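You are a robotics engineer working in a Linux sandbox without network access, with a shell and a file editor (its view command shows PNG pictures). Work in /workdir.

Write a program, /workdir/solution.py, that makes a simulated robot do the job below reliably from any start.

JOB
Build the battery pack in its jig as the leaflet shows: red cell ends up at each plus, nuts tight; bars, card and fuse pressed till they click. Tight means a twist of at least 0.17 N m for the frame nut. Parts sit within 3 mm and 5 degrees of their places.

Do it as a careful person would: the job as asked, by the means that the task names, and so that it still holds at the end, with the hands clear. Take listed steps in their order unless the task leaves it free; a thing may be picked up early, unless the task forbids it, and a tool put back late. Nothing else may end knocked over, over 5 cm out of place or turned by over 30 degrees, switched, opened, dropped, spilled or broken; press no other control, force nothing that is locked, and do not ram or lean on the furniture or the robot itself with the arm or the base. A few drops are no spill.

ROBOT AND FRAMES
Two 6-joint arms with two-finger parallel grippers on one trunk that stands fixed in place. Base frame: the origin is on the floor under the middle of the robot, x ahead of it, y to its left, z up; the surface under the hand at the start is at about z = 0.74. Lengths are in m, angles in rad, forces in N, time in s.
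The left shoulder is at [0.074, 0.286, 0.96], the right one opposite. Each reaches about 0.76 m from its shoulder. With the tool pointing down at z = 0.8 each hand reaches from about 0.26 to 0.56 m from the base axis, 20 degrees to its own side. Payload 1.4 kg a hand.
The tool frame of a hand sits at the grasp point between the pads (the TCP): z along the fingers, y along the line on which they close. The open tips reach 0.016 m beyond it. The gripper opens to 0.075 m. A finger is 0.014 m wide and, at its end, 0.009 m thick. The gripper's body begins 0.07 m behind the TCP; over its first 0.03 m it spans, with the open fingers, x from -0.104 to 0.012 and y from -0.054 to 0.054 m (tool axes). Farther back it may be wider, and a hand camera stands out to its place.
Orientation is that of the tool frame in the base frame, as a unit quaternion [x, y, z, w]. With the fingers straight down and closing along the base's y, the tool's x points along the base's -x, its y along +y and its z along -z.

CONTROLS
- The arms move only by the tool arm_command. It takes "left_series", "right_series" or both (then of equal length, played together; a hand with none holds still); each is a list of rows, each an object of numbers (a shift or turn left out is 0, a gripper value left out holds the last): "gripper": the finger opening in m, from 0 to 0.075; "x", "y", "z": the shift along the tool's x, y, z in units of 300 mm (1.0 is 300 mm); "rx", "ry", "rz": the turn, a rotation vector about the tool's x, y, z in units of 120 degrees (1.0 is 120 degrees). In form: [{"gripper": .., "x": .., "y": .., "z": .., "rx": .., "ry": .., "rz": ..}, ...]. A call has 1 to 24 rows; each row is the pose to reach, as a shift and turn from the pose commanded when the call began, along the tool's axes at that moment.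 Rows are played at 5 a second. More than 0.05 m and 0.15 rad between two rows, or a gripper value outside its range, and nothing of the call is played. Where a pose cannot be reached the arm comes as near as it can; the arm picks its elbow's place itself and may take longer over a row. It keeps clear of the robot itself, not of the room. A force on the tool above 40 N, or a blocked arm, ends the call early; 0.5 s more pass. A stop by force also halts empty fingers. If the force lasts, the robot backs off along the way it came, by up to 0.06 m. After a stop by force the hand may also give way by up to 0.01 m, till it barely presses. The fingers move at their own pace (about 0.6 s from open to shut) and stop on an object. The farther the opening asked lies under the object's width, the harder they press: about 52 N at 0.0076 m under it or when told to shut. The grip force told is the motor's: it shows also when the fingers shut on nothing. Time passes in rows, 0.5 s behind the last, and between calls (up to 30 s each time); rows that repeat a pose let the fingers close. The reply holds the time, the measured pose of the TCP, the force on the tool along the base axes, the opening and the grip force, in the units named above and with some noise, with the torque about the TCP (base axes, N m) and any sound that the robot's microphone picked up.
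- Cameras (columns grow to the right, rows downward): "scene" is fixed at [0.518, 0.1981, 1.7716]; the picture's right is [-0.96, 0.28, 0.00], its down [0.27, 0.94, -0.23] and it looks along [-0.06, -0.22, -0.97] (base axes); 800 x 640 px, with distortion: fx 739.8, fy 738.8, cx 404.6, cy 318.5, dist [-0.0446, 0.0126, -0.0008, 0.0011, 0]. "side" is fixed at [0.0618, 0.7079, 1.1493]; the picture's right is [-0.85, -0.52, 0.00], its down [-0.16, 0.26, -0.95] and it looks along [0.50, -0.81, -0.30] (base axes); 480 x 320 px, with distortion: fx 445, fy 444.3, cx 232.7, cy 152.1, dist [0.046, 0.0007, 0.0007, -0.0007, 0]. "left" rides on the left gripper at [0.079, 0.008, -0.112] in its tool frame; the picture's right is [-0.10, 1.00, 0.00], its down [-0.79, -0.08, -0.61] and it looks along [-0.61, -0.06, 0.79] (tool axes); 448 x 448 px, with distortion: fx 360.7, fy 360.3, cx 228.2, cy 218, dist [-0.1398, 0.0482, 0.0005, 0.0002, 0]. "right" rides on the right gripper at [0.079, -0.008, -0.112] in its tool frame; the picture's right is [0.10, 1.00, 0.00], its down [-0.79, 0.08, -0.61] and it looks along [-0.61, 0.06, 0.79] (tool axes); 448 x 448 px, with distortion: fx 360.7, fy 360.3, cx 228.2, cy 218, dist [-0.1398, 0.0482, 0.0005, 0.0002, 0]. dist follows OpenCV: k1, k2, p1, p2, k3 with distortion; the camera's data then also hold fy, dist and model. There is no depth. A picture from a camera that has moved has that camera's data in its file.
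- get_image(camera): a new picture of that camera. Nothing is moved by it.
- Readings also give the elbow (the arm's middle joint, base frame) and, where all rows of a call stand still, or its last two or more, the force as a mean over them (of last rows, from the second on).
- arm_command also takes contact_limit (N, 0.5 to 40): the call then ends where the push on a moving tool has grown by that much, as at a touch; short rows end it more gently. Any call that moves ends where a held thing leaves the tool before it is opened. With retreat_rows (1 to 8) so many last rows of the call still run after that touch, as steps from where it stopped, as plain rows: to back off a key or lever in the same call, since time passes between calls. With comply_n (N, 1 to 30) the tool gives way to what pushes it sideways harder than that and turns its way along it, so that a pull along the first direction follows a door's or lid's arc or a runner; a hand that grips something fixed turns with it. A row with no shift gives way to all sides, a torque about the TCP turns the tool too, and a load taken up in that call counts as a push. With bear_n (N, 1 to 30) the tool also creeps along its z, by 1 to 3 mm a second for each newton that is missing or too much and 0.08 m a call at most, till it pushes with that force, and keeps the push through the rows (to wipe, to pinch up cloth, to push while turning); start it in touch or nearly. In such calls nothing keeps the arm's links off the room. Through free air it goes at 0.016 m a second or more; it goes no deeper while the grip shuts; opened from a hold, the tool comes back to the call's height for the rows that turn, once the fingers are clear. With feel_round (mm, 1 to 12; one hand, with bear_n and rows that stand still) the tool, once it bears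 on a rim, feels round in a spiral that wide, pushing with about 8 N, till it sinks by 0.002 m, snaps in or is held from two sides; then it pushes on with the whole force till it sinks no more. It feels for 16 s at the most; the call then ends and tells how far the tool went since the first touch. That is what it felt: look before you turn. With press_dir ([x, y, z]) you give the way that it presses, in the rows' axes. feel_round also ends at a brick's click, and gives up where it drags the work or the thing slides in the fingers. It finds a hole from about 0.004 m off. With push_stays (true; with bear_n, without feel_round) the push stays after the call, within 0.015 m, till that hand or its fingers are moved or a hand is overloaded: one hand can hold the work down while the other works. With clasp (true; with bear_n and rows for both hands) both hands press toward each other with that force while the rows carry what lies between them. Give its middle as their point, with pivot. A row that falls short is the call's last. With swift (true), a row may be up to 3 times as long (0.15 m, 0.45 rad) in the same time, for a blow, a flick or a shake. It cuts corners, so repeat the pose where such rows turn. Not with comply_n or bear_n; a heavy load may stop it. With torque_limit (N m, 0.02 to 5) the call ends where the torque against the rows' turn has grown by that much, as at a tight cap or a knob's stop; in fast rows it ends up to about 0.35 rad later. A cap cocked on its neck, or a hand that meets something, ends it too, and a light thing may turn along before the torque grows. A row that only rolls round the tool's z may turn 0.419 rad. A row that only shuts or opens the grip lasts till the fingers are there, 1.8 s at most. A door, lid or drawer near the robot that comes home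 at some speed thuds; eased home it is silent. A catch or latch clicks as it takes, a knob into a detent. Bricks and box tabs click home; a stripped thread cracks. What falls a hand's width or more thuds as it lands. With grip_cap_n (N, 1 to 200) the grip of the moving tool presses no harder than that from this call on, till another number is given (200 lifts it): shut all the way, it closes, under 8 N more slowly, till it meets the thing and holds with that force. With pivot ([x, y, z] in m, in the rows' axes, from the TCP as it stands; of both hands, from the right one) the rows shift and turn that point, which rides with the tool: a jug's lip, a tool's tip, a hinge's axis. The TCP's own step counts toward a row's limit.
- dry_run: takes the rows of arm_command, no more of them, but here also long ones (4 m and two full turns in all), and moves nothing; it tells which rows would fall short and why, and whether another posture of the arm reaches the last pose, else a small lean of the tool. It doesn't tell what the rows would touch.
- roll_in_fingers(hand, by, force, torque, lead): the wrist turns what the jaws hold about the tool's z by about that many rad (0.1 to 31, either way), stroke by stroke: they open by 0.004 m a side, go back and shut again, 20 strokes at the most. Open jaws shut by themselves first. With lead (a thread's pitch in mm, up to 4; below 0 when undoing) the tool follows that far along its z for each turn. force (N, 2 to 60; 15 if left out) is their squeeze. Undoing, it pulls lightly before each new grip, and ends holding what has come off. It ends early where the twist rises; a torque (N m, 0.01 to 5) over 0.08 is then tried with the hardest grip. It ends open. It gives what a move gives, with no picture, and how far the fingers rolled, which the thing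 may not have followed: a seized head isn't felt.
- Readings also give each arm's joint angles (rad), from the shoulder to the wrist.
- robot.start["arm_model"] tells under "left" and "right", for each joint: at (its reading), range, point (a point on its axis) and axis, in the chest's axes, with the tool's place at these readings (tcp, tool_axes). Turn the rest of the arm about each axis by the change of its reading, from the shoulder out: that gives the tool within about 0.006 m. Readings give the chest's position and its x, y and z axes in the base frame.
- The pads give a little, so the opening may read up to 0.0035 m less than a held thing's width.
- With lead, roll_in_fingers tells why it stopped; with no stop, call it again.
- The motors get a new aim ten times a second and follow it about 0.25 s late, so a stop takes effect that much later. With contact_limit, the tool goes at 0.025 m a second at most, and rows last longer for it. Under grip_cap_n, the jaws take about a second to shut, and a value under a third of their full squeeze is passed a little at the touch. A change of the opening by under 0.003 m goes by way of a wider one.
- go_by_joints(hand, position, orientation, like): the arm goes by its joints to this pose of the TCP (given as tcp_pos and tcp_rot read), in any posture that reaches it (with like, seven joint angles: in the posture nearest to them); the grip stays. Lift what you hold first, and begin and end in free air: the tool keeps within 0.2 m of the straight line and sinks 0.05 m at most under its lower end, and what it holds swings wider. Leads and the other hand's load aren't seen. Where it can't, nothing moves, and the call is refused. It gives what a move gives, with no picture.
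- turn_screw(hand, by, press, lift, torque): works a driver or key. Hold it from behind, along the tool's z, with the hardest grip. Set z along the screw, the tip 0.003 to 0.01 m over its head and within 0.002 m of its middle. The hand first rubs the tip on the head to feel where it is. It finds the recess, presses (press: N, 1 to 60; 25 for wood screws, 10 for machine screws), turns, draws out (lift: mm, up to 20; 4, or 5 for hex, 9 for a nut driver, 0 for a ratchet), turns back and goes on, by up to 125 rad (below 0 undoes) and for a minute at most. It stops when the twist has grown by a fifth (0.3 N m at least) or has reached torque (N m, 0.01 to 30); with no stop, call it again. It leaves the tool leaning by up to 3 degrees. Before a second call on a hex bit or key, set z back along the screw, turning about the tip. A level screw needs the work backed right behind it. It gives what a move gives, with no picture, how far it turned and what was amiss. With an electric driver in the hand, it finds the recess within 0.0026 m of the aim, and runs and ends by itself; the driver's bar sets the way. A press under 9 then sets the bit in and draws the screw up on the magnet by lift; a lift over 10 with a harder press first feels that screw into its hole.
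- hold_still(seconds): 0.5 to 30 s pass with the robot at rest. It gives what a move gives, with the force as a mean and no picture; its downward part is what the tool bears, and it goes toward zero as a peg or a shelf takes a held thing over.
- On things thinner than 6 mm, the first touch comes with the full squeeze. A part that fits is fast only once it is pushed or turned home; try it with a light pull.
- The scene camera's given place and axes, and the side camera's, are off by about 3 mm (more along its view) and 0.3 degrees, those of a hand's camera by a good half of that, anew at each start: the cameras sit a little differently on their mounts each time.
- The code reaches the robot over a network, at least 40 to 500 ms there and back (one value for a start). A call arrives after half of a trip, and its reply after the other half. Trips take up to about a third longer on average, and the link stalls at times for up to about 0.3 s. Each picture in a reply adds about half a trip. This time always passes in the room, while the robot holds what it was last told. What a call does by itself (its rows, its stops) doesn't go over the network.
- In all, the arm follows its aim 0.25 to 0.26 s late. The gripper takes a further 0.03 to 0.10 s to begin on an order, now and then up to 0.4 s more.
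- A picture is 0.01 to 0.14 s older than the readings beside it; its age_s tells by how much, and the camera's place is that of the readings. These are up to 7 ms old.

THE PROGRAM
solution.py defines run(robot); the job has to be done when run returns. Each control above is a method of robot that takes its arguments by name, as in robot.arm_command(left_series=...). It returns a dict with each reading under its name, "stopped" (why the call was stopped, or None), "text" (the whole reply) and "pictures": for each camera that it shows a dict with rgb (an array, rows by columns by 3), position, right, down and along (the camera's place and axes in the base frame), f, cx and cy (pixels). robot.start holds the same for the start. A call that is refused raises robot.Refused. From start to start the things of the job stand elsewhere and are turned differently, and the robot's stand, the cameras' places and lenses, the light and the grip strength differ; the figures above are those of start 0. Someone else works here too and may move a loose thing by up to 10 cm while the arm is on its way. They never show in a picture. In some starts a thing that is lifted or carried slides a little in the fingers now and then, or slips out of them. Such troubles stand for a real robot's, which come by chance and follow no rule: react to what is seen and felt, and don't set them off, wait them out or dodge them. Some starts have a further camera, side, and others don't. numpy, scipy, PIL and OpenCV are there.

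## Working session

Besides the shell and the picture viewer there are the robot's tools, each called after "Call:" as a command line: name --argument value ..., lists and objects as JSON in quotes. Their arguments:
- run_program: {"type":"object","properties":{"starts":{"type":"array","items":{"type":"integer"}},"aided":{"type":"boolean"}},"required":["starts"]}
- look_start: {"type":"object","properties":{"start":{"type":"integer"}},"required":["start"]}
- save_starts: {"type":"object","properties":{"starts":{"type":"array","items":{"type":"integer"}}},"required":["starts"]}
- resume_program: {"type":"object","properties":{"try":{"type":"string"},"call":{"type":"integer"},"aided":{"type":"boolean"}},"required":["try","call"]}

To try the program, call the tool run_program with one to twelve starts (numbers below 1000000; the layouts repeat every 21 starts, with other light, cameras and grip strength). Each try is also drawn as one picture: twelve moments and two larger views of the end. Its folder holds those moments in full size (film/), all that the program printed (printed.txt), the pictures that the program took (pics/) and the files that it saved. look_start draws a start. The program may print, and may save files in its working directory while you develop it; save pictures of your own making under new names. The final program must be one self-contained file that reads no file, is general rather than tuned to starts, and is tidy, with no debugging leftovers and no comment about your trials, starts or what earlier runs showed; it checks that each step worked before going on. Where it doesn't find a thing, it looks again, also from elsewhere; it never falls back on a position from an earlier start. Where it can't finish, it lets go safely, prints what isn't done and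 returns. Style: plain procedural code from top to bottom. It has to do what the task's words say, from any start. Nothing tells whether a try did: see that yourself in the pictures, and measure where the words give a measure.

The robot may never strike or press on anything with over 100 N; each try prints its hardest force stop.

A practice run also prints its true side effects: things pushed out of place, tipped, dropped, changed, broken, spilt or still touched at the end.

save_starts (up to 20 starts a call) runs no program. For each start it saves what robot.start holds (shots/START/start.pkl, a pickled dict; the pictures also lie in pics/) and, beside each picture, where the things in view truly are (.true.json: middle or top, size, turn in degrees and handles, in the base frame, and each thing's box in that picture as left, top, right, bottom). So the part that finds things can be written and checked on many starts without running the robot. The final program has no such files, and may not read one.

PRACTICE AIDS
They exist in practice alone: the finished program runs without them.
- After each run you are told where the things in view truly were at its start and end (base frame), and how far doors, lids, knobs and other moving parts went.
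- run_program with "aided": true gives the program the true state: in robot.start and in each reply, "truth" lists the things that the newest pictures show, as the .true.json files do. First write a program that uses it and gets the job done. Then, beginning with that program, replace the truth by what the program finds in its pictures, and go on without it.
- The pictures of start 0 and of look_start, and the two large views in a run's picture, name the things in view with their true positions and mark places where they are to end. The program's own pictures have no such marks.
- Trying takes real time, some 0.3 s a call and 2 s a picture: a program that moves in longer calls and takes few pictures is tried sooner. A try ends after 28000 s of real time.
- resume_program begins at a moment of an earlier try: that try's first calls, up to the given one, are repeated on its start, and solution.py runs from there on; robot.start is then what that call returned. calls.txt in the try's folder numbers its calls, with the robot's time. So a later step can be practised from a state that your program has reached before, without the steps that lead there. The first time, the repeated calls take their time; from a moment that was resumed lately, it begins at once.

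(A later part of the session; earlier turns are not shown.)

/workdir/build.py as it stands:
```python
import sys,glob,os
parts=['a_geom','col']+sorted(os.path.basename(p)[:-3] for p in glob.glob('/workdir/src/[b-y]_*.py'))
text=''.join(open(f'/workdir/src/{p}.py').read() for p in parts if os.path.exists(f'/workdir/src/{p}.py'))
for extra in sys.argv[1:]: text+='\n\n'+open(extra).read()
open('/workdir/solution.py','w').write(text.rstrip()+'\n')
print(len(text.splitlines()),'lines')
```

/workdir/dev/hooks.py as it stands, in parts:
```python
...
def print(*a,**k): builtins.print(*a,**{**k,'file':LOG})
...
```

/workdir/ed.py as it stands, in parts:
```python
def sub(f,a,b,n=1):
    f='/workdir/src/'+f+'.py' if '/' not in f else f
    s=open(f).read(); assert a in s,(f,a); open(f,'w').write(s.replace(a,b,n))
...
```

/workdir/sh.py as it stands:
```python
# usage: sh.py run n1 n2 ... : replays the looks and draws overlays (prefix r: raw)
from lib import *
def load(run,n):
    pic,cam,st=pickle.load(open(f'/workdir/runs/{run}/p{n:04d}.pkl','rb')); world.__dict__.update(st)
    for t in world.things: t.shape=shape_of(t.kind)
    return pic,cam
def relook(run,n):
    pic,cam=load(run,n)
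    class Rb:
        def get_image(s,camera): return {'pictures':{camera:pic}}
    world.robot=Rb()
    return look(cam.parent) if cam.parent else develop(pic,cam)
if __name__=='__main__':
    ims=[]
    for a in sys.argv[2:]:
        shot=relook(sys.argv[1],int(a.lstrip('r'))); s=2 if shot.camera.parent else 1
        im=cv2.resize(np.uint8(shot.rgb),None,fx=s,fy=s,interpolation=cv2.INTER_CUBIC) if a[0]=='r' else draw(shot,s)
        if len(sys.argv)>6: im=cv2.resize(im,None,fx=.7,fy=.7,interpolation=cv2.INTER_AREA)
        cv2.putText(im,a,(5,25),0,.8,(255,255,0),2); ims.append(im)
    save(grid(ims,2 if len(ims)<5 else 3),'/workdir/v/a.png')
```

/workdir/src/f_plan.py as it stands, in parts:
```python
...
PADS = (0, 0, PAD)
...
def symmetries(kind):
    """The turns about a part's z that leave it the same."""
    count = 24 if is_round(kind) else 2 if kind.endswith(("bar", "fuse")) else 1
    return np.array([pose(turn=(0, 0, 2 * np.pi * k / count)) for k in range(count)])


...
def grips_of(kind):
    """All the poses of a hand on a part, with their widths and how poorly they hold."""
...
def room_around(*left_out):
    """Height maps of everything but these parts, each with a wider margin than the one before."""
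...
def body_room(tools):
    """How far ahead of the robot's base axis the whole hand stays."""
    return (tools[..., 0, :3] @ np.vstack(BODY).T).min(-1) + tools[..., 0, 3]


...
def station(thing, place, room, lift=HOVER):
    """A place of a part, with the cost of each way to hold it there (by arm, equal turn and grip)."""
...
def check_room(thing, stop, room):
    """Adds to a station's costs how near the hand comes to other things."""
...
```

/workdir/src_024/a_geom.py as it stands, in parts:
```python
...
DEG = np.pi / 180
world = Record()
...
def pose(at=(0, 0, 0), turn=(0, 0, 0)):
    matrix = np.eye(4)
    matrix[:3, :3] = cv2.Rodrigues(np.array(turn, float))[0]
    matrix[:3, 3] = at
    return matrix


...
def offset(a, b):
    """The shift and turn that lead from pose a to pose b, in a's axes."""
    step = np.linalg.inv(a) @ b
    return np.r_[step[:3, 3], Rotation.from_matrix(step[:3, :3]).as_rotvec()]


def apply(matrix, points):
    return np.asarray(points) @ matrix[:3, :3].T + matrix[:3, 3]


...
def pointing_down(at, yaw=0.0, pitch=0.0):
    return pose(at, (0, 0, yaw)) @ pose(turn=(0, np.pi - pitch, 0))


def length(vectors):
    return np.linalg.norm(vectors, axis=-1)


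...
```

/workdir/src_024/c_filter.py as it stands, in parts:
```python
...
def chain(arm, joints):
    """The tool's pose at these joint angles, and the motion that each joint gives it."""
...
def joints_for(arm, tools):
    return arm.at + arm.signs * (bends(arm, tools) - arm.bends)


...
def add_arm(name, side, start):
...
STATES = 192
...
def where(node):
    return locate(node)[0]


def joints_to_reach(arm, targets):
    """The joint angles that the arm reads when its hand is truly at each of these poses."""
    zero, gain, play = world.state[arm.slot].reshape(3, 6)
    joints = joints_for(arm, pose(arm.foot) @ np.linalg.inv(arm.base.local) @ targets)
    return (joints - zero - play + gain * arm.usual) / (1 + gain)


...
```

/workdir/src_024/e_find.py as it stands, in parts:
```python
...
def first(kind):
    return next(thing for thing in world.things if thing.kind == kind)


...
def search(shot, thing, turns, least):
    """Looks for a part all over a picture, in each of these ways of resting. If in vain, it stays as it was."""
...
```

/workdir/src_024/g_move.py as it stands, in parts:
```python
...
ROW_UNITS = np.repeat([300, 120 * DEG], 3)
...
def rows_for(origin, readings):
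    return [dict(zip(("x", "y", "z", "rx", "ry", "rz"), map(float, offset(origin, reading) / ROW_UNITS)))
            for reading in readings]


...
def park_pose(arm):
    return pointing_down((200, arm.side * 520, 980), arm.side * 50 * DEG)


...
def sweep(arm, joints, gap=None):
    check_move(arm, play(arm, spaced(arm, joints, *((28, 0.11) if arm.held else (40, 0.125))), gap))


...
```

View /workdir/v/a.png

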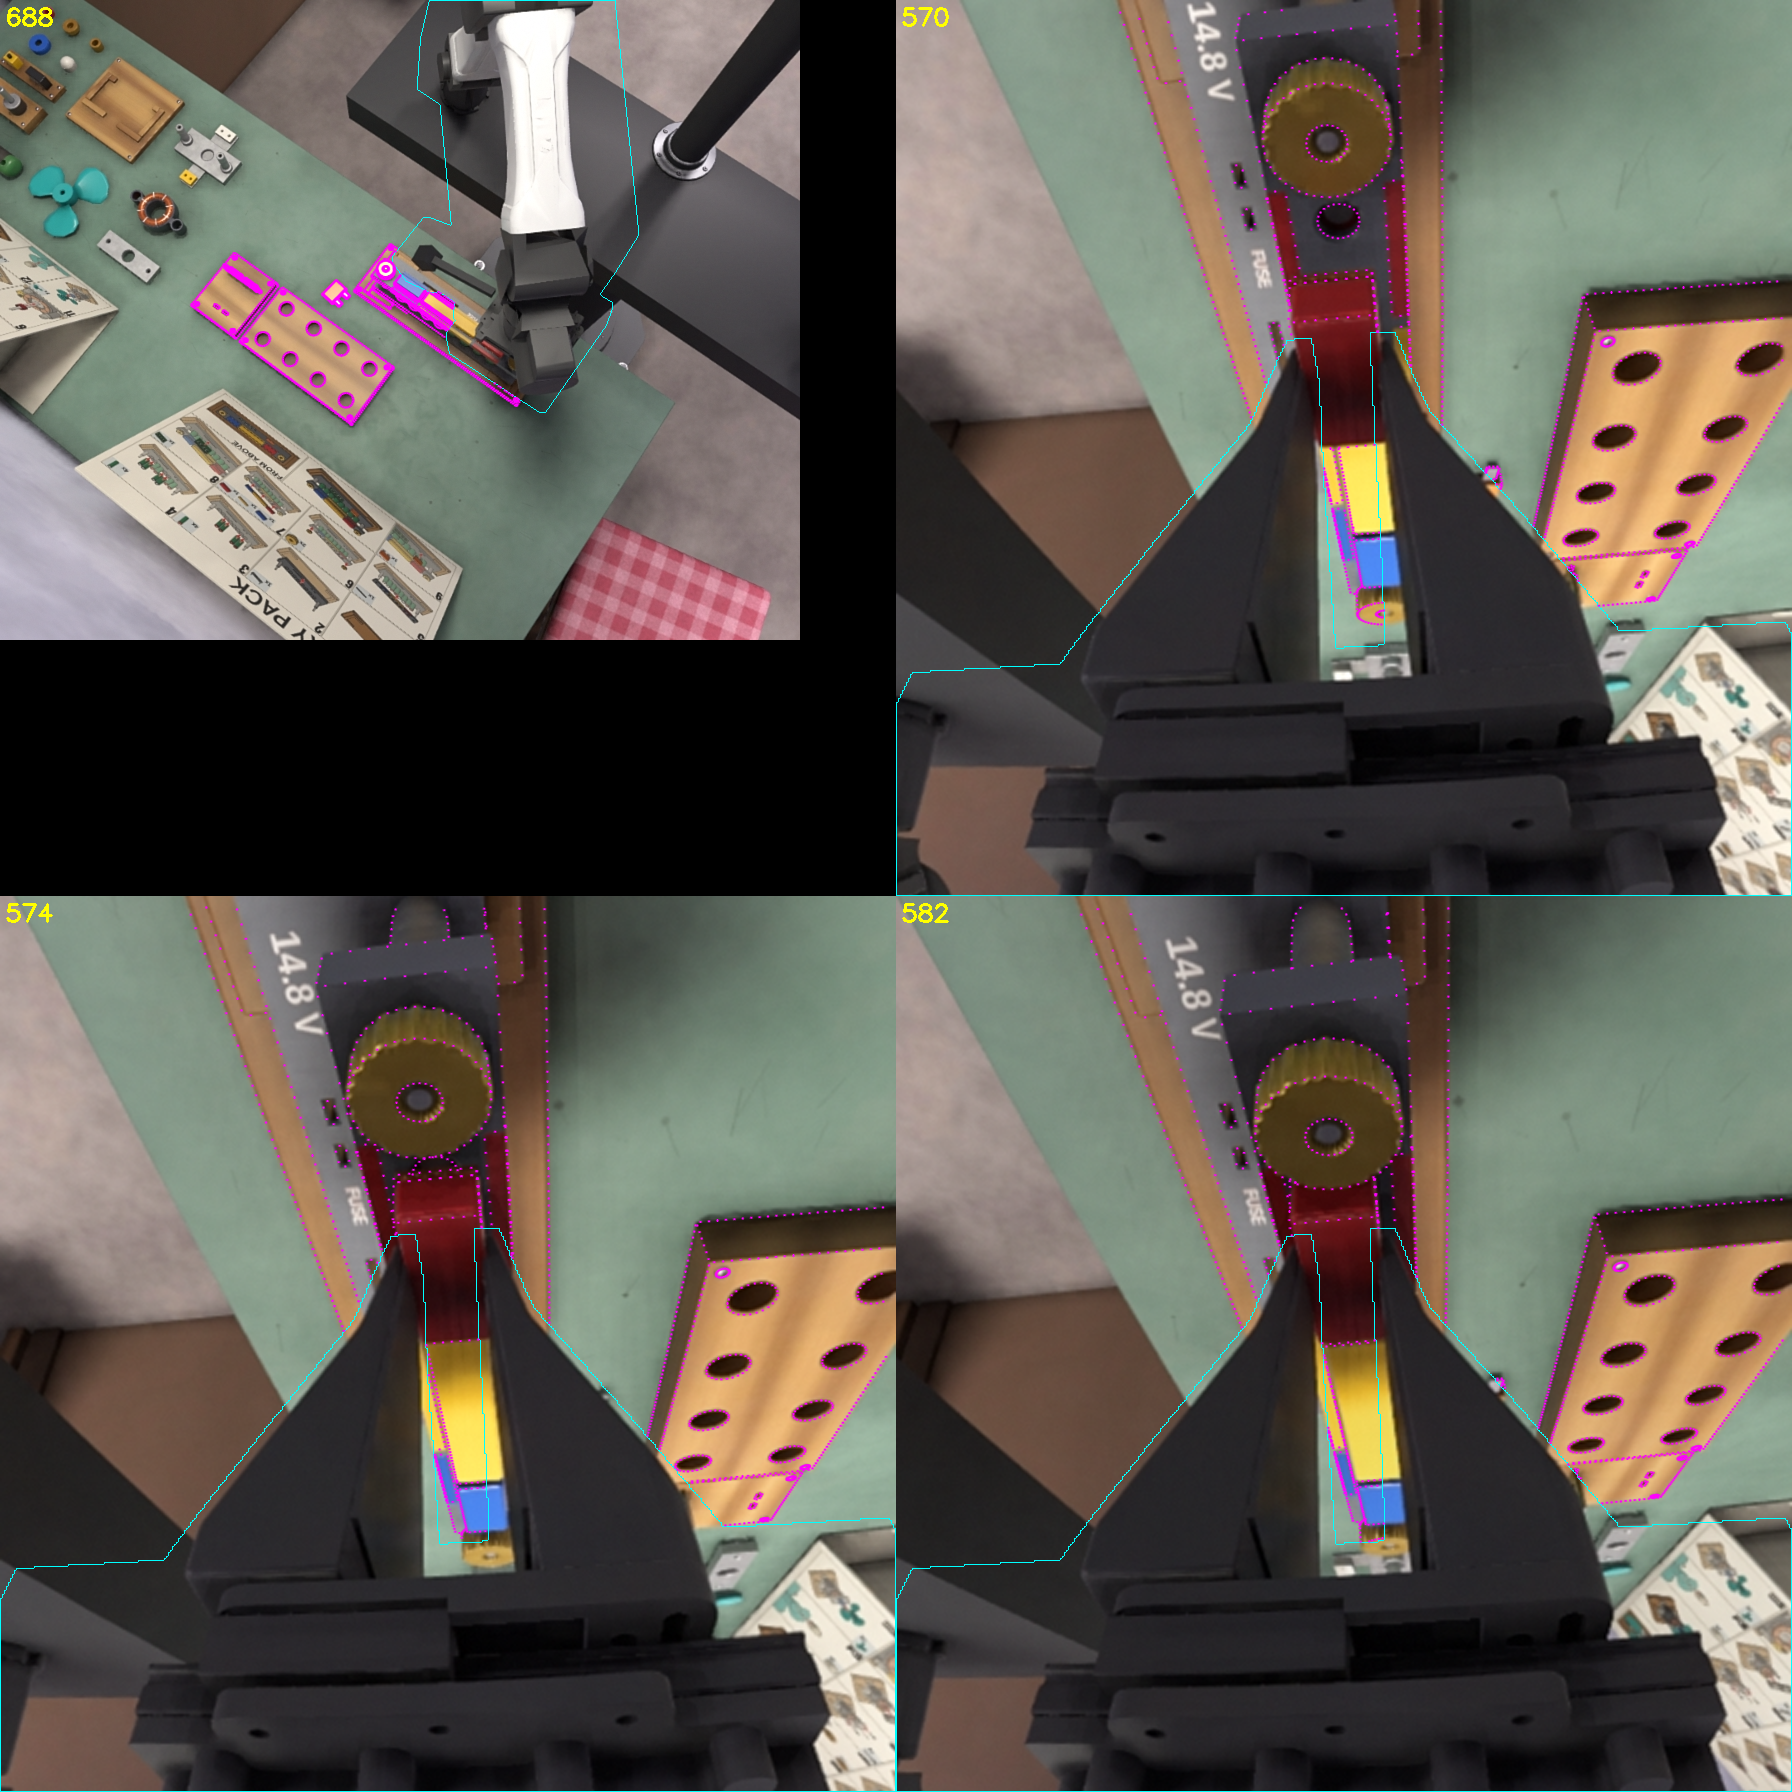

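```bash
cd /workdir; cat > p8.py <<'EOF'
from sh import *
load(sys.argv[1],int(sys.argv[2]))
class Rb:
    def dry_run(self,**k): return {'text':'every row'}
world.robot=Rb()
pit=lambda M:round(np.arctan2(-M[2,0],-M[2,2])/DEG)
yaw=lambda M:round(np.arctan2(M[0,1],M[1,1])/-DEG)
print('jig',where(first('jig'))[:3,3],where(first('jig'))[:2,0],[ (a.foot,a.limits) for a in world.arms])
for seat in world.seats[-2:]:
    thing=first(seat.kind); thing.grips,room=grips_of(thing.kind),room_around(thing)
    for name,place,lift in (('start',where(thing),40),('goal',where(first(seat.base))@seat.local,seat.depth+20)):
        st=check_room(thing,station(thing,place,room,lift),room)
        print(seat.kind,name,place[:3,3])
        for a in (0,1):
            d={}
            for t,g in zip(*np.nonzero(np.isfinite(st.costs[a]))):
                M=place@symmetries(thing.kind)[t]@thing.grips.tools[g]; k=(yaw(M),pit(M)); c=st.costs[a,t,g]+thing.grips.costs[g]
                if k not in d or c<d[k][0]: d[k]=(c,body_room(M),apply(thing.grips.tools[g],PADS),joints_to_reach(world.arms[a],M))
            for k in sorted(d): print('   ','LR'[a],k,'%.1f body %.0f'%d[k][:2],d[k][2],d[k][3])
EOF
OMP_NUM_THREADS=1 python p8.py 024_start113 688
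```

```text
jig [ 326.24 -127.41  737.04] [1.   0.01] [(array([ 60.1, 299.9, 960.1]), array([[-2.58, -1.54,  0.03, -1.54,  0.03, -2.06],
       [ 3.02,  2.06,  3.05,  1.54,  3.11,  2.06]])), (array([  60.1, -300.1,  960.1]), array([[-2.58, -1.54,  0.03, -1.54,  0.03, -2.06],
       [ 3.02,  2.06,  3.05,  1.54,  3.11,  2.06]]))]
card start [ 458.18 -409.17  741.36]
    R (1, -16) 7.0 body 394 [-3.  0. 24.] [-0.24  1.22  0.81  1.4   1.63 -0.21]
    R (1, -11) 2.5 body 384 [ 0.  0. 30.] [-0.24  1.1   0.99  1.25  1.61 -0.22]
    R (1, -6) 1.1 body 371 [ 0.  0. 30.] [-0.25  0.99  1.17  1.1   1.59 -0.23]
    R (1, -1) 0.5 body 359 [ 0.  0. 30.] [-0.26  0.9   1.33  0.95  1.57 -0.24]
    R (1, 4) 0.3 body 348 [ 0.  0. 30.] [-0.27  0.81  1.47  0.81  1.54 -0.25]
    R (1, 9) 0.1 body 338 [ 0.  0. 30.] [-0.28  0.74  1.6   0.67  1.52 -0.26]
    R (1, 14) 0.1 body 328 [ 0.  0. 30.] [-0.29  0.67  1.72  0.53  1.49 -0.26]
    R (1, 19) 0.1 body 319 [ 0.  0. 30.] [-0.3   0.61  1.84  0.39  1.46 -0.27]
    R (1, 24) 0.2 body 312 [ 0.  0. 30.] [-0.31  0.56  1.95  0.25  1.44 -0.27]
    R (1, 29) 0.4 body 306 [ 0.  0. 30.] [-0.33  0.52  2.06  0.1   1.4  -0.27]
    R (1, 34) 0.6 body 300 [ 0.  0. 30.] [-0.34  0.49  2.15 -0.04  1.37 -0.26]
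    R (1, 39) 0.9 body 296 [ 0.  0. 30.] [-0.35  0.47  2.25 -0.2   1.34 -0.26]
    R (1, 44) 1.3 body 293 [ 0.  0. 30.] [-0.37  0.46  2.33 -0.36  1.31 -0.25]
    R (1, 49) 1.7 body 292 [ 0.  0. 30.] [-0.39  0.47  2.41 -0.54  1.27 -0.24]
    R (1, 54) 2.2 body 291 [ 0.  0. 30.] [-0.4   0.5   2.48 -0.72  1.24 -0.22]
    R (1, 59) 2.8 body 281 [ 0.  0. 30.] [-0.42  0.55  2.54 -0.92  1.2  -0.2 ]
    R (1, 64) 6.4 body 271 [ 0.  0. 34.] [-0.43  0.6   2.59 -1.11  1.17 -0.18]
card goal [ 307.65 -163.09  752.89]
    L (-180, -40) 12.6 body 115 [ 3.  0. 30.] [ 1.37  1.01  1.33  0.61  2.24 -1.82]
    L (-180, -35) 8.5 body 123 [ 0.  0. 30.] [ 1.35  1.    1.3   0.67  2.15 -1.82]
    L (-180, -30) 7.1 body 135 [ 0.  0. 30.] [ 1.33  0.99  1.27  0.72  2.06 -1.84]
    L (-180, -25) 5.2 body 149 [ 0.  0. 30.] [ 1.31  0.98  1.23  0.78  1.98 -1.85]
    L (-180, -20) 3.8 body 163 [ 0.  0. 30.] [ 1.28  0.99  1.19  0.84  1.89 -1.87]
    L (-180, -15) 2.9 body 179 [ 0.  0. 30.] [ 1.25  1.    1.13  0.91  1.8  -1.89]
    L (-180, -10) 3.0 body 188 [ 0.  0. 30.] [ 1.23  1.02  1.06  0.98  1.72 -1.91]
    L (-180, -5) 4.0 body 194 [-3.  0. 30.] [ 1.21  1.04  1.    1.05  1.63 -1.93]
    L (-180, 0) 4.5 body 203 [-3.  0. 30.] [ 1.18  1.08  0.9   1.14  1.55 -1.96]
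    L (-180, 5) 6.2 body 207 [-6.  0. 30.] [ 1.15  1.13  0.8   1.23  1.47 -1.98]
    L (0, 45) 9.6 body 136 [-6.  0. 30.] [1.28 0.93 1.28 0.62 2.3  1.18]
    L (0, 50) 8.1 body 135 [-6.  0. 30.] [1.3  0.93 1.33 0.56 2.39 1.18]
    L (0, 55) 7.6 body 135 [-3.  0. 30.] [1.32 0.93 1.37 0.48 2.48 1.17]
    L (0, 60) 8.5 body 125 [-3.  0. 30.] [1.35 0.94 1.41 0.41 2.57 1.16]
    L (0, 65) 8.8 body 118 [ 0.  0. 30.] [1.36 0.95 1.45 0.31 2.65 1.12]
    R (0, 45) 10.2 body 136 [-6.  0. 30.] [ 0.75  0.05  2.83 -0.35  2.07  0.61]
    R (0, 50) 9.2 body 135 [-6.  0. 30.] [ 0.8   0.09  2.89 -0.51  2.15  0.62]
    R (0, 55) 9.3 body 135 [-3.  0. 30.] [ 0.84  0.16  2.94 -0.71  2.23  0.6 ]
    R (0, 60) 10.9 body 125 [-3.  0. 30.] [ 0.89  0.28  2.99 -0.94  2.31  0.59]
    R (0, 65) 11.7 body 118 [ 0.  0. 30.] [ 0.93  0.45  3.02 -1.22  2.38  0.55]
fuse start [ 393.49 -274.62  740.81]
    R (-96, -25) 4.1 body 322 [-7.4  0.  22. ] [-0.36  0.68  2.04  0.54  1.14  1.33]
    R (-96, -20) 3.8 body 323 [-7.4  0.  22. ] [-0.32  0.64  2.07  0.52  1.22  1.38]
    R (-96, -15) 3.0 body 323 [-7.4  0.  22. ] [-0.28  0.61  2.09  0.5   1.31  1.43]
    R (-96, -10) 2.6 body 324 [-5.2  0.  22. ] [-0.23  0.58  2.1   0.49  1.39  1.48]
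    R (-96, -5) 2.4 body 325 [-5.2  0.  22. ] [-0.19  0.56  2.11  0.49  1.48  1.52]
    R (-96, 0) 1.8 body 326 [-5.2  0.  22. ] [-0.14  0.54  2.11  0.5   1.57  1.57]
    R (-96, 5) 2.3 body 327 [-5.2  0.  22. ] [-0.09  0.53  2.11  0.51  1.65  1.62]
    R (-96, 10) 2.4 body 328 [-5.2  0.  22. ] [-0.04  0.53  2.1   0.53  1.74  1.67]
    R (-96, 15) 3.2 body 329 [-7.4  0.  22. ] [0.   0.53 2.08 0.57 1.83 1.72]
    R (-96, 20) 5.9 body 329 [-7.4  0.  26. ] [0.04 0.54 2.07 0.6  1.91 1.76]
    R (84, 30) 5.4 body 330 [ 7.4  0.  22. ] [-0.16  0.54  2.1   0.53  1.04 -1.59]
    R (84, 35) 4.2 body 329 [ 7.4  0.  26. ] [-0.22  0.57  2.08  0.57  0.95 -1.67]
    R (84, 40) 4.1 body 329 [ 7.4  0.  22. ] [-0.25  0.6   2.07  0.59  0.87 -1.72]
    R (84, 45) 4.8 body 328 [ 7.4  0.  22. ] [-0.29  0.64  2.04  0.64  0.79 -1.79]
    R (84, 50) 5.7 body 327 [ 7.4  0.  22. ] [-0.33  0.69  2.    0.71  0.71 -1.87]
    R (84, 55) 9.1 body 327 [ 7.4  0.  22. ] [-0.37  0.75  1.95  0.79  0.64 -1.96]
fuse goal [307.17 -77.99 754.51]
    L (-180, -35) 8.8 body 122 [ 0.  0. 22.] [ 1.31  0.75  1.84  0.35  2.14 -1.88]
    L (-180, -30) 7.4 body 135 [ 0.  0. 22.] [ 1.28  0.73  1.81  0.41  2.06 -1.89]
    L (-180, -25) 5.5 body 148 [ 0.  0. 22.] [ 1.25  0.72  1.78  0.48  1.97 -1.91]
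    L (-180, -20) 4.2 body 163 [ 0.  0. 22.] [ 1.22  0.72  1.74  0.54  1.88 -1.93]
    L (-180, -15) 3.4 body 179 [ 0.  0. 22.] [ 1.19  0.72  1.7   0.61  1.8  -1.96]
    L (-180, -10) 3.4 body 188 [ 0.  0. 22.] [ 1.16  0.73  1.65  0.68  1.71 -1.98]
    L (-180, -5) 4.5 body 193 [ 3.  0. 22.] [ 1.13  0.74  1.6   0.75  1.63 -2.  ]
    L (-180, 0) 5.6 body 200 [ 5.2  0.  22. ] [ 1.1   0.76  1.54  0.82  1.55 -2.03]
    L (0, 40) 9.4 body 137 [-7.4  0.  22. ] [1.19 0.67 1.78 0.37 2.2  1.1 ]
    L (0, 45) 8.0 body 134 [-7.4  0.  22. ] [1.22 0.67 1.82 0.3  2.28 1.1 ]
    L (0, 50) 7.6 body 135 [-5.2  0.  22. ] [1.24 0.67 1.86 0.23 2.37 1.1 ]
    L (0, 55) 7.5 body 135 [-3.  0. 22.] [1.27 0.69 1.89 0.15 2.46 1.09]
    L (0, 60) 8.9 body 124 [-3.  0. 26.] [1.3  0.69 1.92 0.07 2.55 1.08]
    L (0, 65) 9.2 body 118 [ 0.  0. 26.] [ 1.32  0.72  1.95 -0.04  2.63  1.04]
    R (0, 40) 9.4 body 137 [-7.4  0.  22. ] [ 0.95  0.27  2.48 -0.05  2.12  0.85]
    R (0, 45) 8.0 body 134 [-7.4  0.  22. ] [ 1.    0.28  2.54 -0.15  2.2   0.86]
    R (0, 50) 7.7 body 135 [-5.2  0.  22. ] [ 1.04  0.3   2.58 -0.27  2.29  0.86]
    R (0, 55) 7.6 body 135 [-3.  0. 22.] [ 1.07  0.34  2.62 -0.4   2.37  0.84]
    R (0, 60) 9.1 body 124 [-3.  0. 26.] [ 1.11  0.37  2.66 -0.52  2.46  0.82]
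    R (0, 65) 9.4 body 118 [ 0.  0. 22.] [ 1.14  0.46  2.69 -0.72  2.54  0.78]
```

```bash
cd /workdir; cat > dev/guard.py <<'EOF'
import re
def ask(arm,tool):
    pre=pose((70,0,60))@tool
    js=np.linspace(joints_for(arm,arm.read),joints_for(arm,pre),4)[1:]
    rows=[chain(arm,j)[0] for j in js]+[pose((35,0,30))@tool,tool]
    t=world.robot.dry_run(**{arm.name+'_series':rows_for(arm.read,rows)})['text']
    return t
def run(robot):
    world.__dict__.update(robot=robot, state=np.zeros(STATES), spread=np.zeros((STATES, STATES)), used=0, nodes=[],clicks=0)
    world.arms = [add_arm("left", 1, robot.start), add_arm("right", -1, robot.start)]
    for arm in world.arms:
        sweep(arm, np.linspace(joints_for(arm, arm.read), joints_for(arm, park_pose(arm)), 40), 60)
    import pickle; out=[]
    for arm,yaw,pitches in ((world.arms[1],0,(20,30,35,40,45,50,55,65)),(world.arms[0],0,(35,45,55)),(world.arms[0],180,(-40,-35,-30,-25,-20,-10))):
      for y in (-163,-78,0):
        for p in pitches:
            res=[]
            for x in (280,300,320,340):
                tool=pointing_down((x,y,783),yaw*DEG,p*DEG)@pose((0,0,-9))
                t=ask(arm,tool); out.append((arm.name,tool,t))
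                m=re.search(r'row 5: ([^;]*); short by ([\d.]+) m and ([\d.]+)',t)
                res.append('ok' if 'every row' in t else f'{m[1][-12:]} {m[2]}/{m[3]}' if m else t[:200])
                if res[-1]=='ok': break
            print(arm.name,yaw,y,p,res)
    pickle.dump(out,open('guard.pkl','wb'))
    print(out[20][2]); print(out[3][2])
EOF
python build.py dev/guard.py
```

```text
2019 lines
```

Call:
run_program --starts '[8]'

```text
start 8: the program ran to its end; ended at 19 s after 191 calls; force stops 0; side effects: none; picture: runs/025_start8/film.png
truly, at the start (base frame, m): 
truly, at the end (base frame, m): 
and 1.571 rad; no clear posture reaches the last pose from here; it does with the tool turne', 'left hand would fall short: row 3, 4, 5 (row 3: joint 6 at its end (1 is at the shoulder); short by 0.084 m and 1.536 rad; no clear posture reaches the last pose from here; it does with the tool turne', 'left hand would fall short: row 3, 4, 5 (row 3: joint 6 at its end (1 is at the shoulder); short by 0.085 m and 1.518 rad; another posture of the arm reaches the last pose)', 'left hand would fall short: row 3, 4, 5 (row 3: joint 6 at its end (1 is at the shoulder); short by 0.085 m and 1.501 rad; no clear posture reaches the last pose from here; it does with the tool turne']
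left 180 0 -20 ['left hand would fall short: row 3, 4, 5 (row 3: joint 6 at its end (1 is at the shoulder); short by 0.084 m and 1.571 rad; no clear posture reaches the last pose from here; it does with the tool turne', 'left hand would fall short: row 3, 4, 5 (row 3: joint 6 at its end (1 is at the shoulder); short by 0.084 m and 1.553 rad; another posture of the arm reaches the last pose)', 'left hand would fall short: row 3, 4, 5 (row 3: joint 6 at its end (1 is at the shoulder); short by 0.085 m and 1.536 rad; no clear posture reaches the last pose from here; it does with the tool turne', 'left hand would fall short: row 3, 4, 5 (row 3: joint 6 at its end (1 is at the shoulder); short by 0.085 m and 1.518 rad; no clear posture reaches the last pose from here; it does with the tool turne']
left 180 0 -10 ['left hand would fall short: row 3, 4, 5 (row 3: joint 6 at its end (1 is at the shoulder); short by 0.085 m and 1.588 rad; no clear posture reaches the last pose from here; it does with the tool turne', 'left hand would fall short: row 3, 4, 5 (row 3: joint 6 at its end (1 is at the shoulder); short by 0.086 m and 1.553 rad; no clear posture reaches the last pose from here; it does with the tool turne', 'left hand would fall short: row 3, 4, 5 (row 3: joint 6 at its end (1 is at the shoulder); short by 0.086 m and 1.536 rad; no clear posture reaches the last pose from here; it does with the tool turne', 'left hand would fall short: row 3, 4, 5 (row 3: joint 6 at its end (1 is at the shoulder); short by 0.087 m and 1.518 rad; no clear posture reaches the last pose from here; it does with the tool turne']
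right hand would fall short: row 4, 5 (row 4: the arm would meet the robot's body; short by 0.025 m and 0.0 rad; no clear posture reaches the last pose from here)
every row is in reach
```

```bash
cd /workdir; cat > g3.py <<'EOF'
from lib import *
import re
d={}
for name,tool,t in pickle.load(open(sys.argv[1]+'/guard.pkl','rb')):
    p=apply(tool,PADS); pit=round(np.arctan2(-tool[2,0],-tool[2,2])/DEG); yaw=round(np.arctan2(tool[0,1],tool[1,1])/-DEG)
    m=re.search(r'short: row ([\d, ]*) \(row \d: ([^;]*); short by ([\d.]+) m and ([\d.]+)(.*)',t)
    d.setdefault((name,yaw,round(p[1]),pit),[]).append(f'{p[0]:.0f}:'+('ok' if not m else f'r{m[1][0]} {m[2][-6:]} {float(m[3])*1000:.0f}/{m[4]}'+('*' if 'another' in m[5] else '')))
for k,v in d.items(): print(k,v)
EOF
python g3.py runs/025_start8
```

```text
('right', 0, -163, 20) ['280:ok']
('right', 0, -163, 30) ['280:r5 s body 33/0.0', '300:r5 s body 25/0.0', '320:ok']
('right', 0, -163, 35) ['280:r5 s body 49/0.0', '300:r5 s body 33/0.0', '320:r5 s body 6/0.0', '340:ok']
('right', 0, -163, 40) ['280:r4 s body 17/0.0', '300:r5 s body 37/0.0', '320:r5 s body 12/0.0', '340:ok']
('right', 0, -163, 45) ['280:r4 s body 21/0.0', '300:r5 s body 40/0.0', '320:r5 s body 14/0.0', '340:ok']
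('right', 0, -163, 50) ['280:r4 s body 23/0.0', '300:r5 s body 41/0.0', '320:r5 s body 16/0.0', '340:ok']
('right', 0, -163, 55) ['280:r4 s body 25/0.0', '300:r5 s body 42/0.0', '320:r5 s body 17/0.0', '340:ok']
('right', 0, -163, 65) ['280:r4 s body 23/0.0', '300:r5 s body 20/0.0', '320:ok']
('right', 0, -78, 20) ['280:ok']
('right', 0, -78, 30) ['280:r5 s body 32/0.0', '300:r5 s body 24/0.0', '320:ok']
('right', 0, -78, 35) ['280:r5 s body 48/0.0', '300:r5 s body 32/0.0', '320:r5 s body 6/0.0', '340:ok']
('right', 0, -78, 40) ['280:r4 s body 17/0.0', '300:r5 s body 37/0.0', '320:r5 s body 10/0.0', '340:ok']
('right', 0, -78, 45) ['280:r4 s body 22/0.0', '300:r5 s body 40/0.0', '320:r5 s body 13/0.0', '340:ok']
('right', 0, -78, 50) ['280:r4 s body 23/0.0', '300:r5 s body 42/0.0', '320:r5 s body 14/0.0', '340:ok']
('right', 0, -78, 55) ['280:r4 s body 25/0.0', '300:r5 s body 43/0.0', '320:r5 s body 16/0.0', '340:ok']
('right', 0, -78, 65) ['280:r4 s body 23/0.0', '300:r5 s body 20/0.0', '320:ok']
('right', 0, 0, 20) ['280:ok']
('right', 0, 0, 30) ['280:r5 s body 32/0.0', '300:r5 s body 23/0.0', '320:ok']
('right', 0, 0, 35) ['280:r5 s body 47/0.0', '300:r5 s body 32/0.0', '320:r5 s body 6/0.0', '340:ok']
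('right', 0, 0, 40) ['280:r4 s body 17/0.0', '300:r5 s body 36/0.0', '320:r5 s body 10/0.0', '340:ok']
('right', 0, 0, 45) ['280:r4 s body 20/0.0', '300:r5 s body 40/0.0', '320:r5 s body 13/0.0', '340:ok']
('right', 0, 0, 50) ['280:r4 s body 21/0.0', '300:r5 s body 42/0.0', '320:r5 s body 14/0.0', '340:ok']
('right', 0, 0, 55) ['280:r4 s body 23/0.0', '300:r5 s body 43/0.0', '320:r5 s body 16/0.0', '340:ok']
('right', 0, 0, 65) ['280:r4 s body 23/0.0', '300:r5 s body 20/0.0', '320:ok']
('left', 0, -163, 35) ['280:r5 s body 45/0.0', '300:r5 s body 33/0.0', '320:r5 s body 7/0.0', '340:ok']
('left', 0, -163, 45) ['280:r4 s body 22/0.0', '300:r5 s body 40/0.0', '320:r5 s body 14/0.0', '340:ok']
('left', 0, -163, 55) ['280:r4 s body 25/0.0', '300:r5 s body 43/0.0', '320:r5 s body 17/0.0', '340:ok']
('left', 0, -78, 35) ['280:r5 s body 45/0.0', '300:r5 s body 32/0.0', '320:r5 s body 7/0.0', '340:ok']
('left', 0, -78, 45) ['280:r4 s body 21/0.0', '300:r5 s body 41/0.0', '320:r5 s body 15/0.0', '340:ok']
('left', 0, -78, 55) ['280:r4 s body 23/0.0', '300:r5 s body 44/0.0', '320:r5 s body 18/0.0', '340:ok']
('left', 0, 0, 35) ['280:r5 s body 45/0.0', '300:r5 s body 32/0.0', '320:r5 s body 6/0.0', '340:ok']
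('left', 0, 0, 45) ['280:r4 s body 20/0.0', '300:r5 s body 39/0.0', '320:r5 s body 13/0.0', '340:ok']
('left', 0, 0, 55) ['280:r4 s body 23/0.0', '300:r5 s body 42/0.0', '320:r5 s body 16/0.0', '340:ok']
('left', 180, -163, -40) ['280:r3 ulder) 308/4.119', '300:r3 ulder) 314/4.189', '320:r3 ulder) 320/4.241', '340:r3 ulder) 327/4.294*']
('left', 180, -163, -35) ['280:r3 ulder) 304/4.084', '300:r3 ulder) 310/4.136', '320:r3 ulder) 319/4.224*', '340:r3 ulder) 325/4.276*']
('left', 180, -163, -30) ['280:r3 ulder) 299/4.014', '300:r3 ulder) 308/4.102', '320:r3 ulder) 318/4.206*', '340:r3 ulder) 328/4.311*']
('left', 180, -163, -25) ['280:r3 ulder) 298/3.997', '300:r3 ulder) 307/4.084', '320:r3 ulder) 319/4.241*', '340:r3 ulder) 330/4.346*']
('left', 180, -163, -20) ['280:r3 ulder) 293/3.927', '300:r3 ulder) 310/4.136', '320:r3 ulder) 322/4.294*', '340:r3 ulder) 336/4.416*']
('left', 180, -163, -10) ['280:r3 ulder) 297/3.997', '300:r3 ulder) 321/4.311*', '320:r3 ulder) 351/4.66*', '340:r3 ulder) 348/4.66*']
('left', 180, -78, -40) ['280:r3 ulder) 106/1.658', '300:r3 ulder) 106/1.641', '320:r3 ulder) 105/1.623', '340:r3 ulder) 104/1.606*']
('left', 180, -78, -35) ['280:r3 ulder) 106/1.676', '300:r3 ulder) 106/1.641', '320:r3 ulder) 105/1.606*', '340:r3 ulder) 105/1.588*']
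('left', 180, -78, -30) ['280:r3 ulder) 107/1.658', '300:r3 ulder) 106/1.641', '320:r3 ulder) 106/1.623*', '340:r3 ulder) 105/1.606*']
('left', 180, -78, -25) ['280:r3 ulder) 106/1.676', '300:r3 ulder) 106/1.658', '320:r3 ulder) 107/1.641*', '340:r3 ulder) 106/1.623*']
('left', 180, -78, -20) ['280:r3 ulder) 107/1.676', '300:r3 ulder) 106/1.658*', '320:r3 ulder) 107/1.641*', '340:r3 ulder) 107/1.623*']
('left', 180, -78, -10) ['280:r3 ulder) 107/1.71', '300:r3 ulder) 107/1.676*', '320:r3 ulder) 107/1.658*', '340:r3 ulder) 106/1.623']
('left', 180, 0, -40) ['280:r3 ulder) 82/1.553', '300:r3 ulder) 83/1.518', '320:r3 ulder) 83/1.501', '340:r3 ulder) 83/1.466']
('left', 180, 0, -35) ['280:r3 ulder) 83/1.536', '300:r3 ulder) 83/1.518', '320:r3 ulder) 84/1.501*', '340:r3 ulder) 85/1.484']
('left', 180, 0, -30) ['280:r3 ulder) 83/1.553', '300:r3 ulder) 84/1.536', '320:r3 ulder) 84/1.518*', '340:r3 ulder) 85/1.501']
('left', 180, 0, -25) ['280:r3 ulder) 84/1.571', '300:r3 ulder) 84/1.536', '320:r3 ulder) 85/1.518*', '340:r3 ulder) 85/1.501']
('left', 180, 0, -20) ['280:r3 ulder) 84/1.571', '300:r3 ulder) 84/1.553*', '320:r3 ulder) 85/1.536', '340:r3 ulder) 85/1.518']
('left', 180, 0, -10) ['280:r3 ulder) 85/1.588', '300:r3 ulder) 86/1.553', '320:r3 ulder) 86/1.536', '340:r3 ulder) 87/1.518']
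```

```bash
cd /workdir; python - <<'EOF'
s=open('dev/guard.py').read()
s=s.replace("pre=pose((70,0,60))@tool","pre=pose((0,0,120))@tool").replace("[pose((35,0,30))@tool,tool]","[pose((0,0,60))@tool,tool]")
s=s.replace("((world.arms[1],0,(20,30,35,40,45,50,55,65)),(world.arms[0],0,(35,45,55)),(world.arms[0],180,(-40,-35,-30,-25,-20,-10)))","((world.arms[0],180,(-50,-45,-40,-35,-30,-25,-20,-10)),(world.arms[1],0,(22,24,26,28,68,72)))")
s=s.replace("(-163,-78,0)","(-163,-78)").replace("(280,300,320,340)","range(280,345,5)").replace("            print(arm.name,yaw,y,p,res)\n","").replace("    print(out[20][2]); print(out[3][2])\n","")
open('dev/guard.py','w').write(s)
EOF
python build.py dev/guard.py
```

```text
2017 lines
```

Call:
run_program --starts '[8]'

```text
start 8: the program ran to its end; ended at 26 s after 314 calls; force stops 0; side effects: none; picture: runs/026_start8/film.png
truly, at the start (base frame, m): 
truly, at the end (base frame, m):
```

```bash
cd /workdir; python g3.py runs/026_start8 | sed 's/s body //g; s/\/0.0//g' | cut -c1-260
```

```text
('left', 180, -163, -50) ['280:r3 ulder) 322/4.363', '285:r3 ulder) 322/4.363', '290:r3 ulder) 322/4.363', '295:r3 ulder) 322/4.363', '300:r3 ulder) 323/4.363', '305:r3 ulder) 323/4.363', '310:r3 ulder) 323/4.363', '315:r3 ulder) 323/4.363', '320:r3 ulder) 323
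('left', 180, -163, -45) ['280:r3 ulder) 318/4.328', '285:r3 ulder) 319/4.328', '290:r3 ulder) 319/4.328', '295:r3 ulder) 317/4.294', '300:r3 ulder) 317/4.294', '305:r3 ulder) 318/4.294', '310:r3 ulder) 318/4.294', '315:r3 ulder) 318/4.311', '320:r3 ulder) 319
('left', 180, -163, -40) ['280:r3 ulder) 313/4.276', '285:r3 ulder) 314/4.276', '290:r3 ulder) 314/4.276', '295:r3 ulder) 314/4.294', '300:r3 ulder) 315/4.294', '305:r3 ulder) 315/4.294', '310:r3 ulder) 315/4.294', '315:r3 ulder) 316/4.294', '320:r3 ulder) 316
('left', 180, -163, -35) ['280:r3 ulder) 311/4.259', '285:r3 ulder) 311/4.259', '290:r3 ulder) 311/4.259', '295:r3 ulder) 312/4.259', '300:r3 ulder) 313/4.259', '305:r3 ulder) 313/4.259', '310:r3 ulder) 313/4.259', '315:r3 ulder) 314/4.259*', '320:r3 ulder) 31
('left', 180, -163, -30) ['280:r3 ulder) 306/4.206', '285:r3 ulder) 307/4.206', '290:r3 ulder) 307/4.206', '295:r3 ulder) 307/4.206', '300:r3 ulder) 310/4.241', '305:r3 ulder) 311/4.241', '310:r3 ulder) 312/4.241', '315:r3 ulder) 312/4.241*', '320:r3 ulder) 31
('left', 180, -163, -25) ['280:r3 ulder) 301/4.154', '285:r3 ulder) 302/4.154', '290:r3 ulder) 305/4.206', '295:r3 ulder) 306/4.206', '300:r3 ulder) 306/4.206', '305:r3 ulder) 309/4.241', '310:r3 ulder) 310/4.241*', '315:r3 ulder) 311/4.241*', '320:r3 ulder) 3
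('left', 180, -163, -20) ['280:r3 ulder) 297/4.084', '285:r3 ulder) 300/4.136', '290:r3 ulder) 301/4.136', '295:r3 ulder) 305/4.189', '300:r3 ulder) 305/4.189', '305:r3 ulder) 309/4.224*', '310:r3 ulder) 309/4.224*', '315:r3 ulder) 312/4.276*', '320:r3 ulder) 
('left', 180, -163, -10) ['280:r3 ulder) 293/4.049', '285:r3 ulder) 297/4.102*', '290:r3 ulder) 304/4.206*', '295:r3 ulder) 308/4.259*', '300:r3 ulder) 312/4.311*', '305:r3 ulder) 312/4.311*', '310:r3 ulder) 316/4.363*', '315:r3 ulder) 320/4.398*', '320:r3 uld
('left', 180, -78, -50) ['280:r3 ulder) 108/1.745', '285:r3 ulder) 107/1.728', '290:r3 ulder) 107/1.728', '295:r3 ulder) 107/1.728', '300:r3 ulder) 107/1.71', '305:r3 ulder) 106/1.71', '310:r3 ulder) 106/1.693', '315:r3 ulder) 106/1.693', '320:r3 ulder) 106/1.
('left', 180, -78, -45) ['280:r3 ulder) 108/1.745', '285:r3 ulder) 108/1.728', '290:r3 ulder) 107/1.728', '295:r3 ulder) 107/1.71', '300:r3 ulder) 106/1.71', '305:r3 ulder) 107/1.71', '310:r3 ulder) 106/1.693', '315:r3 ulder) 106/1.693', '320:r3 ulder) 106/1.6
('left', 180, -78, -40) ['280:r3 ulder) 108/1.763', '285:r3 ulder) 108/1.745', '290:r3 ulder) 108/1.745', '295:r3 ulder) 108/1.728', '300:r3 ulder) 107/1.728', '305:r3 ulder) 107/1.71', '310:r3 ulder) 106/1.71', '315:r3 ulder) 107/1.71', '320:r3 ulder) 106/1.6
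('left', 180, -78, -35) ['280:r3 ulder) 108/1.763', '285:r3 ulder) 108/1.763', '290:r3 ulder) 108/1.745', '295:r3 ulder) 107/1.745', '300:r3 ulder) 107/1.745', '305:r3 ulder) 107/1.728', '310:r3 ulder) 106/1.728', '315:r3 ulder) 106/1.71*', '320:r3 ulder) 107/
('left', 180, -78, -30) ['280:r3 ulder) 109/1.763', '285:r3 ulder) 108/1.745', '290:r3 ulder) 108/1.745', '295:r3 ulder) 107/1.745', '300:r3 ulder) 107/1.728', '305:r3 ulder) 107/1.728', '310:r3 ulder) 108/1.71', '315:r3 ulder) 107/1.71*', '320:r3 ulder) 107/1
('left', 180, -78, -25) ['280:r3 ulder) 109/1.763', '285:r3 ulder) 109/1.763', '290:r3 ulder) 108/1.763', '295:r3 ulder) 107/1.745', '300:r3 ulder) 108/1.745', '305:r3 ulder) 107/1.728', '310:r3 ulder) 107/1.728*', '315:r3 ulder) 107/1.728*', '320:r3 ulder) 10
('left', 180, -78, -20) ['280:r3 ulder) 109/1.78', '285:r3 ulder) 109/1.763', '290:r3 ulder) 108/1.763', '295:r3 ulder) 108/1.763', '300:r3 ulder) 107/1.745', '305:r3 ulder) 107/1.745*', '310:r3 ulder) 107/1.745*', '315:r3 ulder) 107/1.728*', '320:r3 ulder) 10
('left', 180, -78, -10) ['280:r3 ulder) 108/1.798', '285:r3 ulder) 108/1.78*', '290:r3 ulder) 108/1.78*', '295:r3 ulder) 108/1.78*', '300:r3 ulder) 108/1.763*', '305:r3 ulder) 107/1.763*', '310:r3 ulder) 107/1.763*', '315:r3 ulder) 107/1.745*', '320:r3 ulder) 
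('right', 0, -163, 22) ['280:r5 5', '285:r5 5', '290:r5 4', '295:ok']
('right', 0, -163, 24) ['280:r5 10', '285:r5 10', '290:r5 10', '295:r5 7', '300:r5 5', '305:ok']
('right', 0, -163, 26) ['280:r5 14', '285:r5 14', '290:r5 14', '295:r5 14', '300:r5 11', '305:r5 9', '310:r5 6', '315:ok']
('right', 0, -163, 28) ['280:r5 19', '285:r5 19', '290:r5 19', '295:r5 19', '300:r5 16', '305:r5 14', '310:r5 12', '315:r5 10', '320:ok']
('right', 0, -163, 68) ['280:r3 617', '285:r3 735', '290:r3 735', '295:r3 735', '300:r3 735', '305:r3 735', '310:r3 735', '315:r3 735', '320:r3 835', '325:r3 317', '330:r4 45', '335:ok']
('right', 0, -163, 72) ['280:r3 25/0.122', '285:r3 27/0.122', '290:r3 27/0.122', '295:r3 28/0.122', '300:r3 29/0.122', '305:r3 30/0.122', '310:r3 31/0.122', '315:r3 27/0.105', '320:r3 1552', '325:r3 517', '330:r5 ulder) 21', '335:r5 ulder) 21', '340:r5 ulder) 
('right', 0, -78, 22) ['280:r5 5', '285:r5 5', '290:r5 4', '295:ok']
('right', 0, -78, 24) ['280:r5 9', '285:r5 9', '290:r5 9', '295:r5 6', '300:r5 4', '305:ok']
('right', 0, -78, 26) ['280:r5 14', '285:r5 14', '290:r5 14', '295:r5 12', '300:r5 10', '305:r5 7', '310:r5 5', '315:ok']
('right', 0, -78, 28) ['280:r5 18', '285:r5 18', '290:r5 18', '295:r5 18', '300:r5 16', '305:r5 14', '310:r5 11', '315:r5 9', '320:ok']
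('right', 0, -78, 68) ['280:r3 935', '285:r3 935', '290:r3 935', '295:r3 935', '300:r3 935', '305:r3 1135', '310:r3 1135', '315:r3 1135', '320:r3 1135', '325:r3 417', '330:r4 45', '335:ok']
('right', 0, -78, 72) ['280:r3 37/0.122', '285:r3 39/0.14', '290:r3 40/0.14', '295:r3 41/0.157', '300:r3 42/0.14', '305:r3 41/0.14', '310:r3 34/0.105', '315:r3 247', '320:r3 1335', '325:r4 60', '330:r5 14', '335:r5 14', '340:r5 13']
```

```bash
cd /workdir; cat > e8.py <<'EOF'
from ed import *
sub('src/g_move.py','''    return [dict(zip(("x", "y", "z", "rx", "ry", "rz"), map(float, offset(origin, reading) / ROW_UNITS)))
            for reading in readings]
''','''    """The rows that lead through these poses; the turn may grow beyond half a circle."""
    steps = np.array([offset(origin, reading) for reading in readings])
    for before, turn in zip(steps[:, 3:], steps[1:, 3:]):
        if length(turn - before) > np.pi:
            turn *= 1 - 2 * np.pi / length(turn)
    return [dict(zip(("x", "y", "z", "rx", "ry", "rz"), map(float, step / ROW_UNITS))) for step in steps]
''')
EOF
cat ed.py; PYTHONPATH=. python e8.py; python - <<'EOF'
s=open('dev/guard.py').read()
s=s.replace(",(world.arms[1],0,(22,24,26,28,68,72)))",",)").replace("joints_for(arm,pre),4)","joints_for(arm,pre),8)").replace("row 5:","row 9:")
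open('dev/guard.py','w').write(s)
EOF
python build.py dev/guard.py
```

```text
def sub(f,a,b,n=1):
    f='/workdir/src/'+f+'.py' if '/' not in f else f
    s=open(f).read(); assert a in s,(f,a); open(f,'w').write(s.replace(a,b,n))
def cut(f,a,b,new):
    f='/workdir/src/'+f+'.py' if '/' not in f else f
    s=open(f).read(); i=s.index(a); j=s.index(b,i+1) if b else len(s); open(f,'w').write(s[:i]+new+s[j:])
2021 lines
```

Call:
run_program --starts '[8]'

```text
start 8: the program ran to its end; ended at 16 s after 138 calls; force stops 0; side effects: none; picture: runs/027_start8/film.png
truly, at the start (base frame, m): 
truly, at the end (base frame, m):
```

```bash
cd /workdir; python g3.py runs/027_start8 | sed 's/s body //g; s/\/0.0//g' | cut -c1-260
```

```text
('left', 180, -163, -50) ['280:r8 42', '285:r8 37', '290:r8 37', '295:r8 36', '300:r8 35', '305:r8 34', '310:r8 30', '315:r8 24', '320:r8 11', '325:r9 40', '330:r9 39', '335:r9 35', '340:r9 28']
('left', 180, -163, -45) ['280:r8 34', '285:r8 27', '290:r8 27', '295:r8 25', '300:r8 24', '305:r8 22', '310:r8 18', '315:r8 11', '320:r9 28', '325:r9 26', '330:r9 20', '335:r9 15', '340:r9 6']
('left', 180, -163, -40) ['280:r8 25', '285:r8 19', '290:r8 15', '295:r8 14', '300:r8 13', '305:r8 10', '310:r8 5', '315:r9 57', '320:r9 10', '325:r9 6', '330:ok']
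('left', 180, -163, -35) ['280:r8 16', '285:r8 9', '290:r8 4', '295:r9 63', '300:r9 60', '305:r9 57', '310:r9 50', '315:ok']
('left', 180, -163, -30) ['280:r8 5', '285:r9 53', '290:r9 52', '295:r9 50', '300:r9 46', '305:r9 41', '310:r9 31', '315:ok']
('left', 180, -163, -25) ['280:r9 53', '285:r9 41', '290:r9 40', '295:r9 36', '300:r9 31', '305:r9 22', '310:ok']
('left', 180, -163, -20) ['280:r9 38', '285:r9 30', '290:r9 26', '295:r9 21', '300:r9 11', '305:ok']
('left', 180, -163, -10) ['280:r9 5', '285:ok']
('left', 180, -78, -50) ['280:r8 42', '285:r8 37', '290:r8 37', '295:r8 36', '300:r8 35', '305:r8 34', '310:r8 30', '315:r8 25', '320:r8 9', '325:r9 40', '330:r9 39', '335:r9 35', '340:r9 28']
('left', 180, -78, -45) ['280:r8 34', '285:r8 27', '290:r8 27', '295:r8 25', '300:r8 24', '305:r8 22', '310:r8 18', '315:r8 11', '320:r9 28', '325:r9 24', '330:r9 20', '335:r9 14', '340:r9 6']
('left', 180, -78, -40) ['280:r8 25', '285:r8 19', '290:r8 15', '295:r8 14', '300:r8 12', '305:r8 10', '310:r8 5', '315:r9 57', '320:r9 10', '325:r9 6', '330:ok']
('left', 180, -78, -35) ['280:r8 16', '285:r8 9', '290:r8 4', '295:r9 63', '300:r9 60', '305:r9 57', '310:r9 50', '315:ok']
('left', 180, -78, -30) ['280:r8 5', '285:r9 53', '290:r9 53', '295:r9 50', '300:r9 46', '305:r9 41', '310:r9 30', '315:ok']
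('left', 180, -78, -25) ['280:r9 53', '285:r9 43', '290:r9 40', '295:r9 36', '300:r9 31', '305:r9 21', '310:ok']
('left', 180, -78, -20) ['280:r9 32', '285:r9 30', '290:r9 26', '295:r9 21', '300:r9 10', '305:ok']
('left', 180, -78, -10) ['280:r9 5', '285:ok']
```

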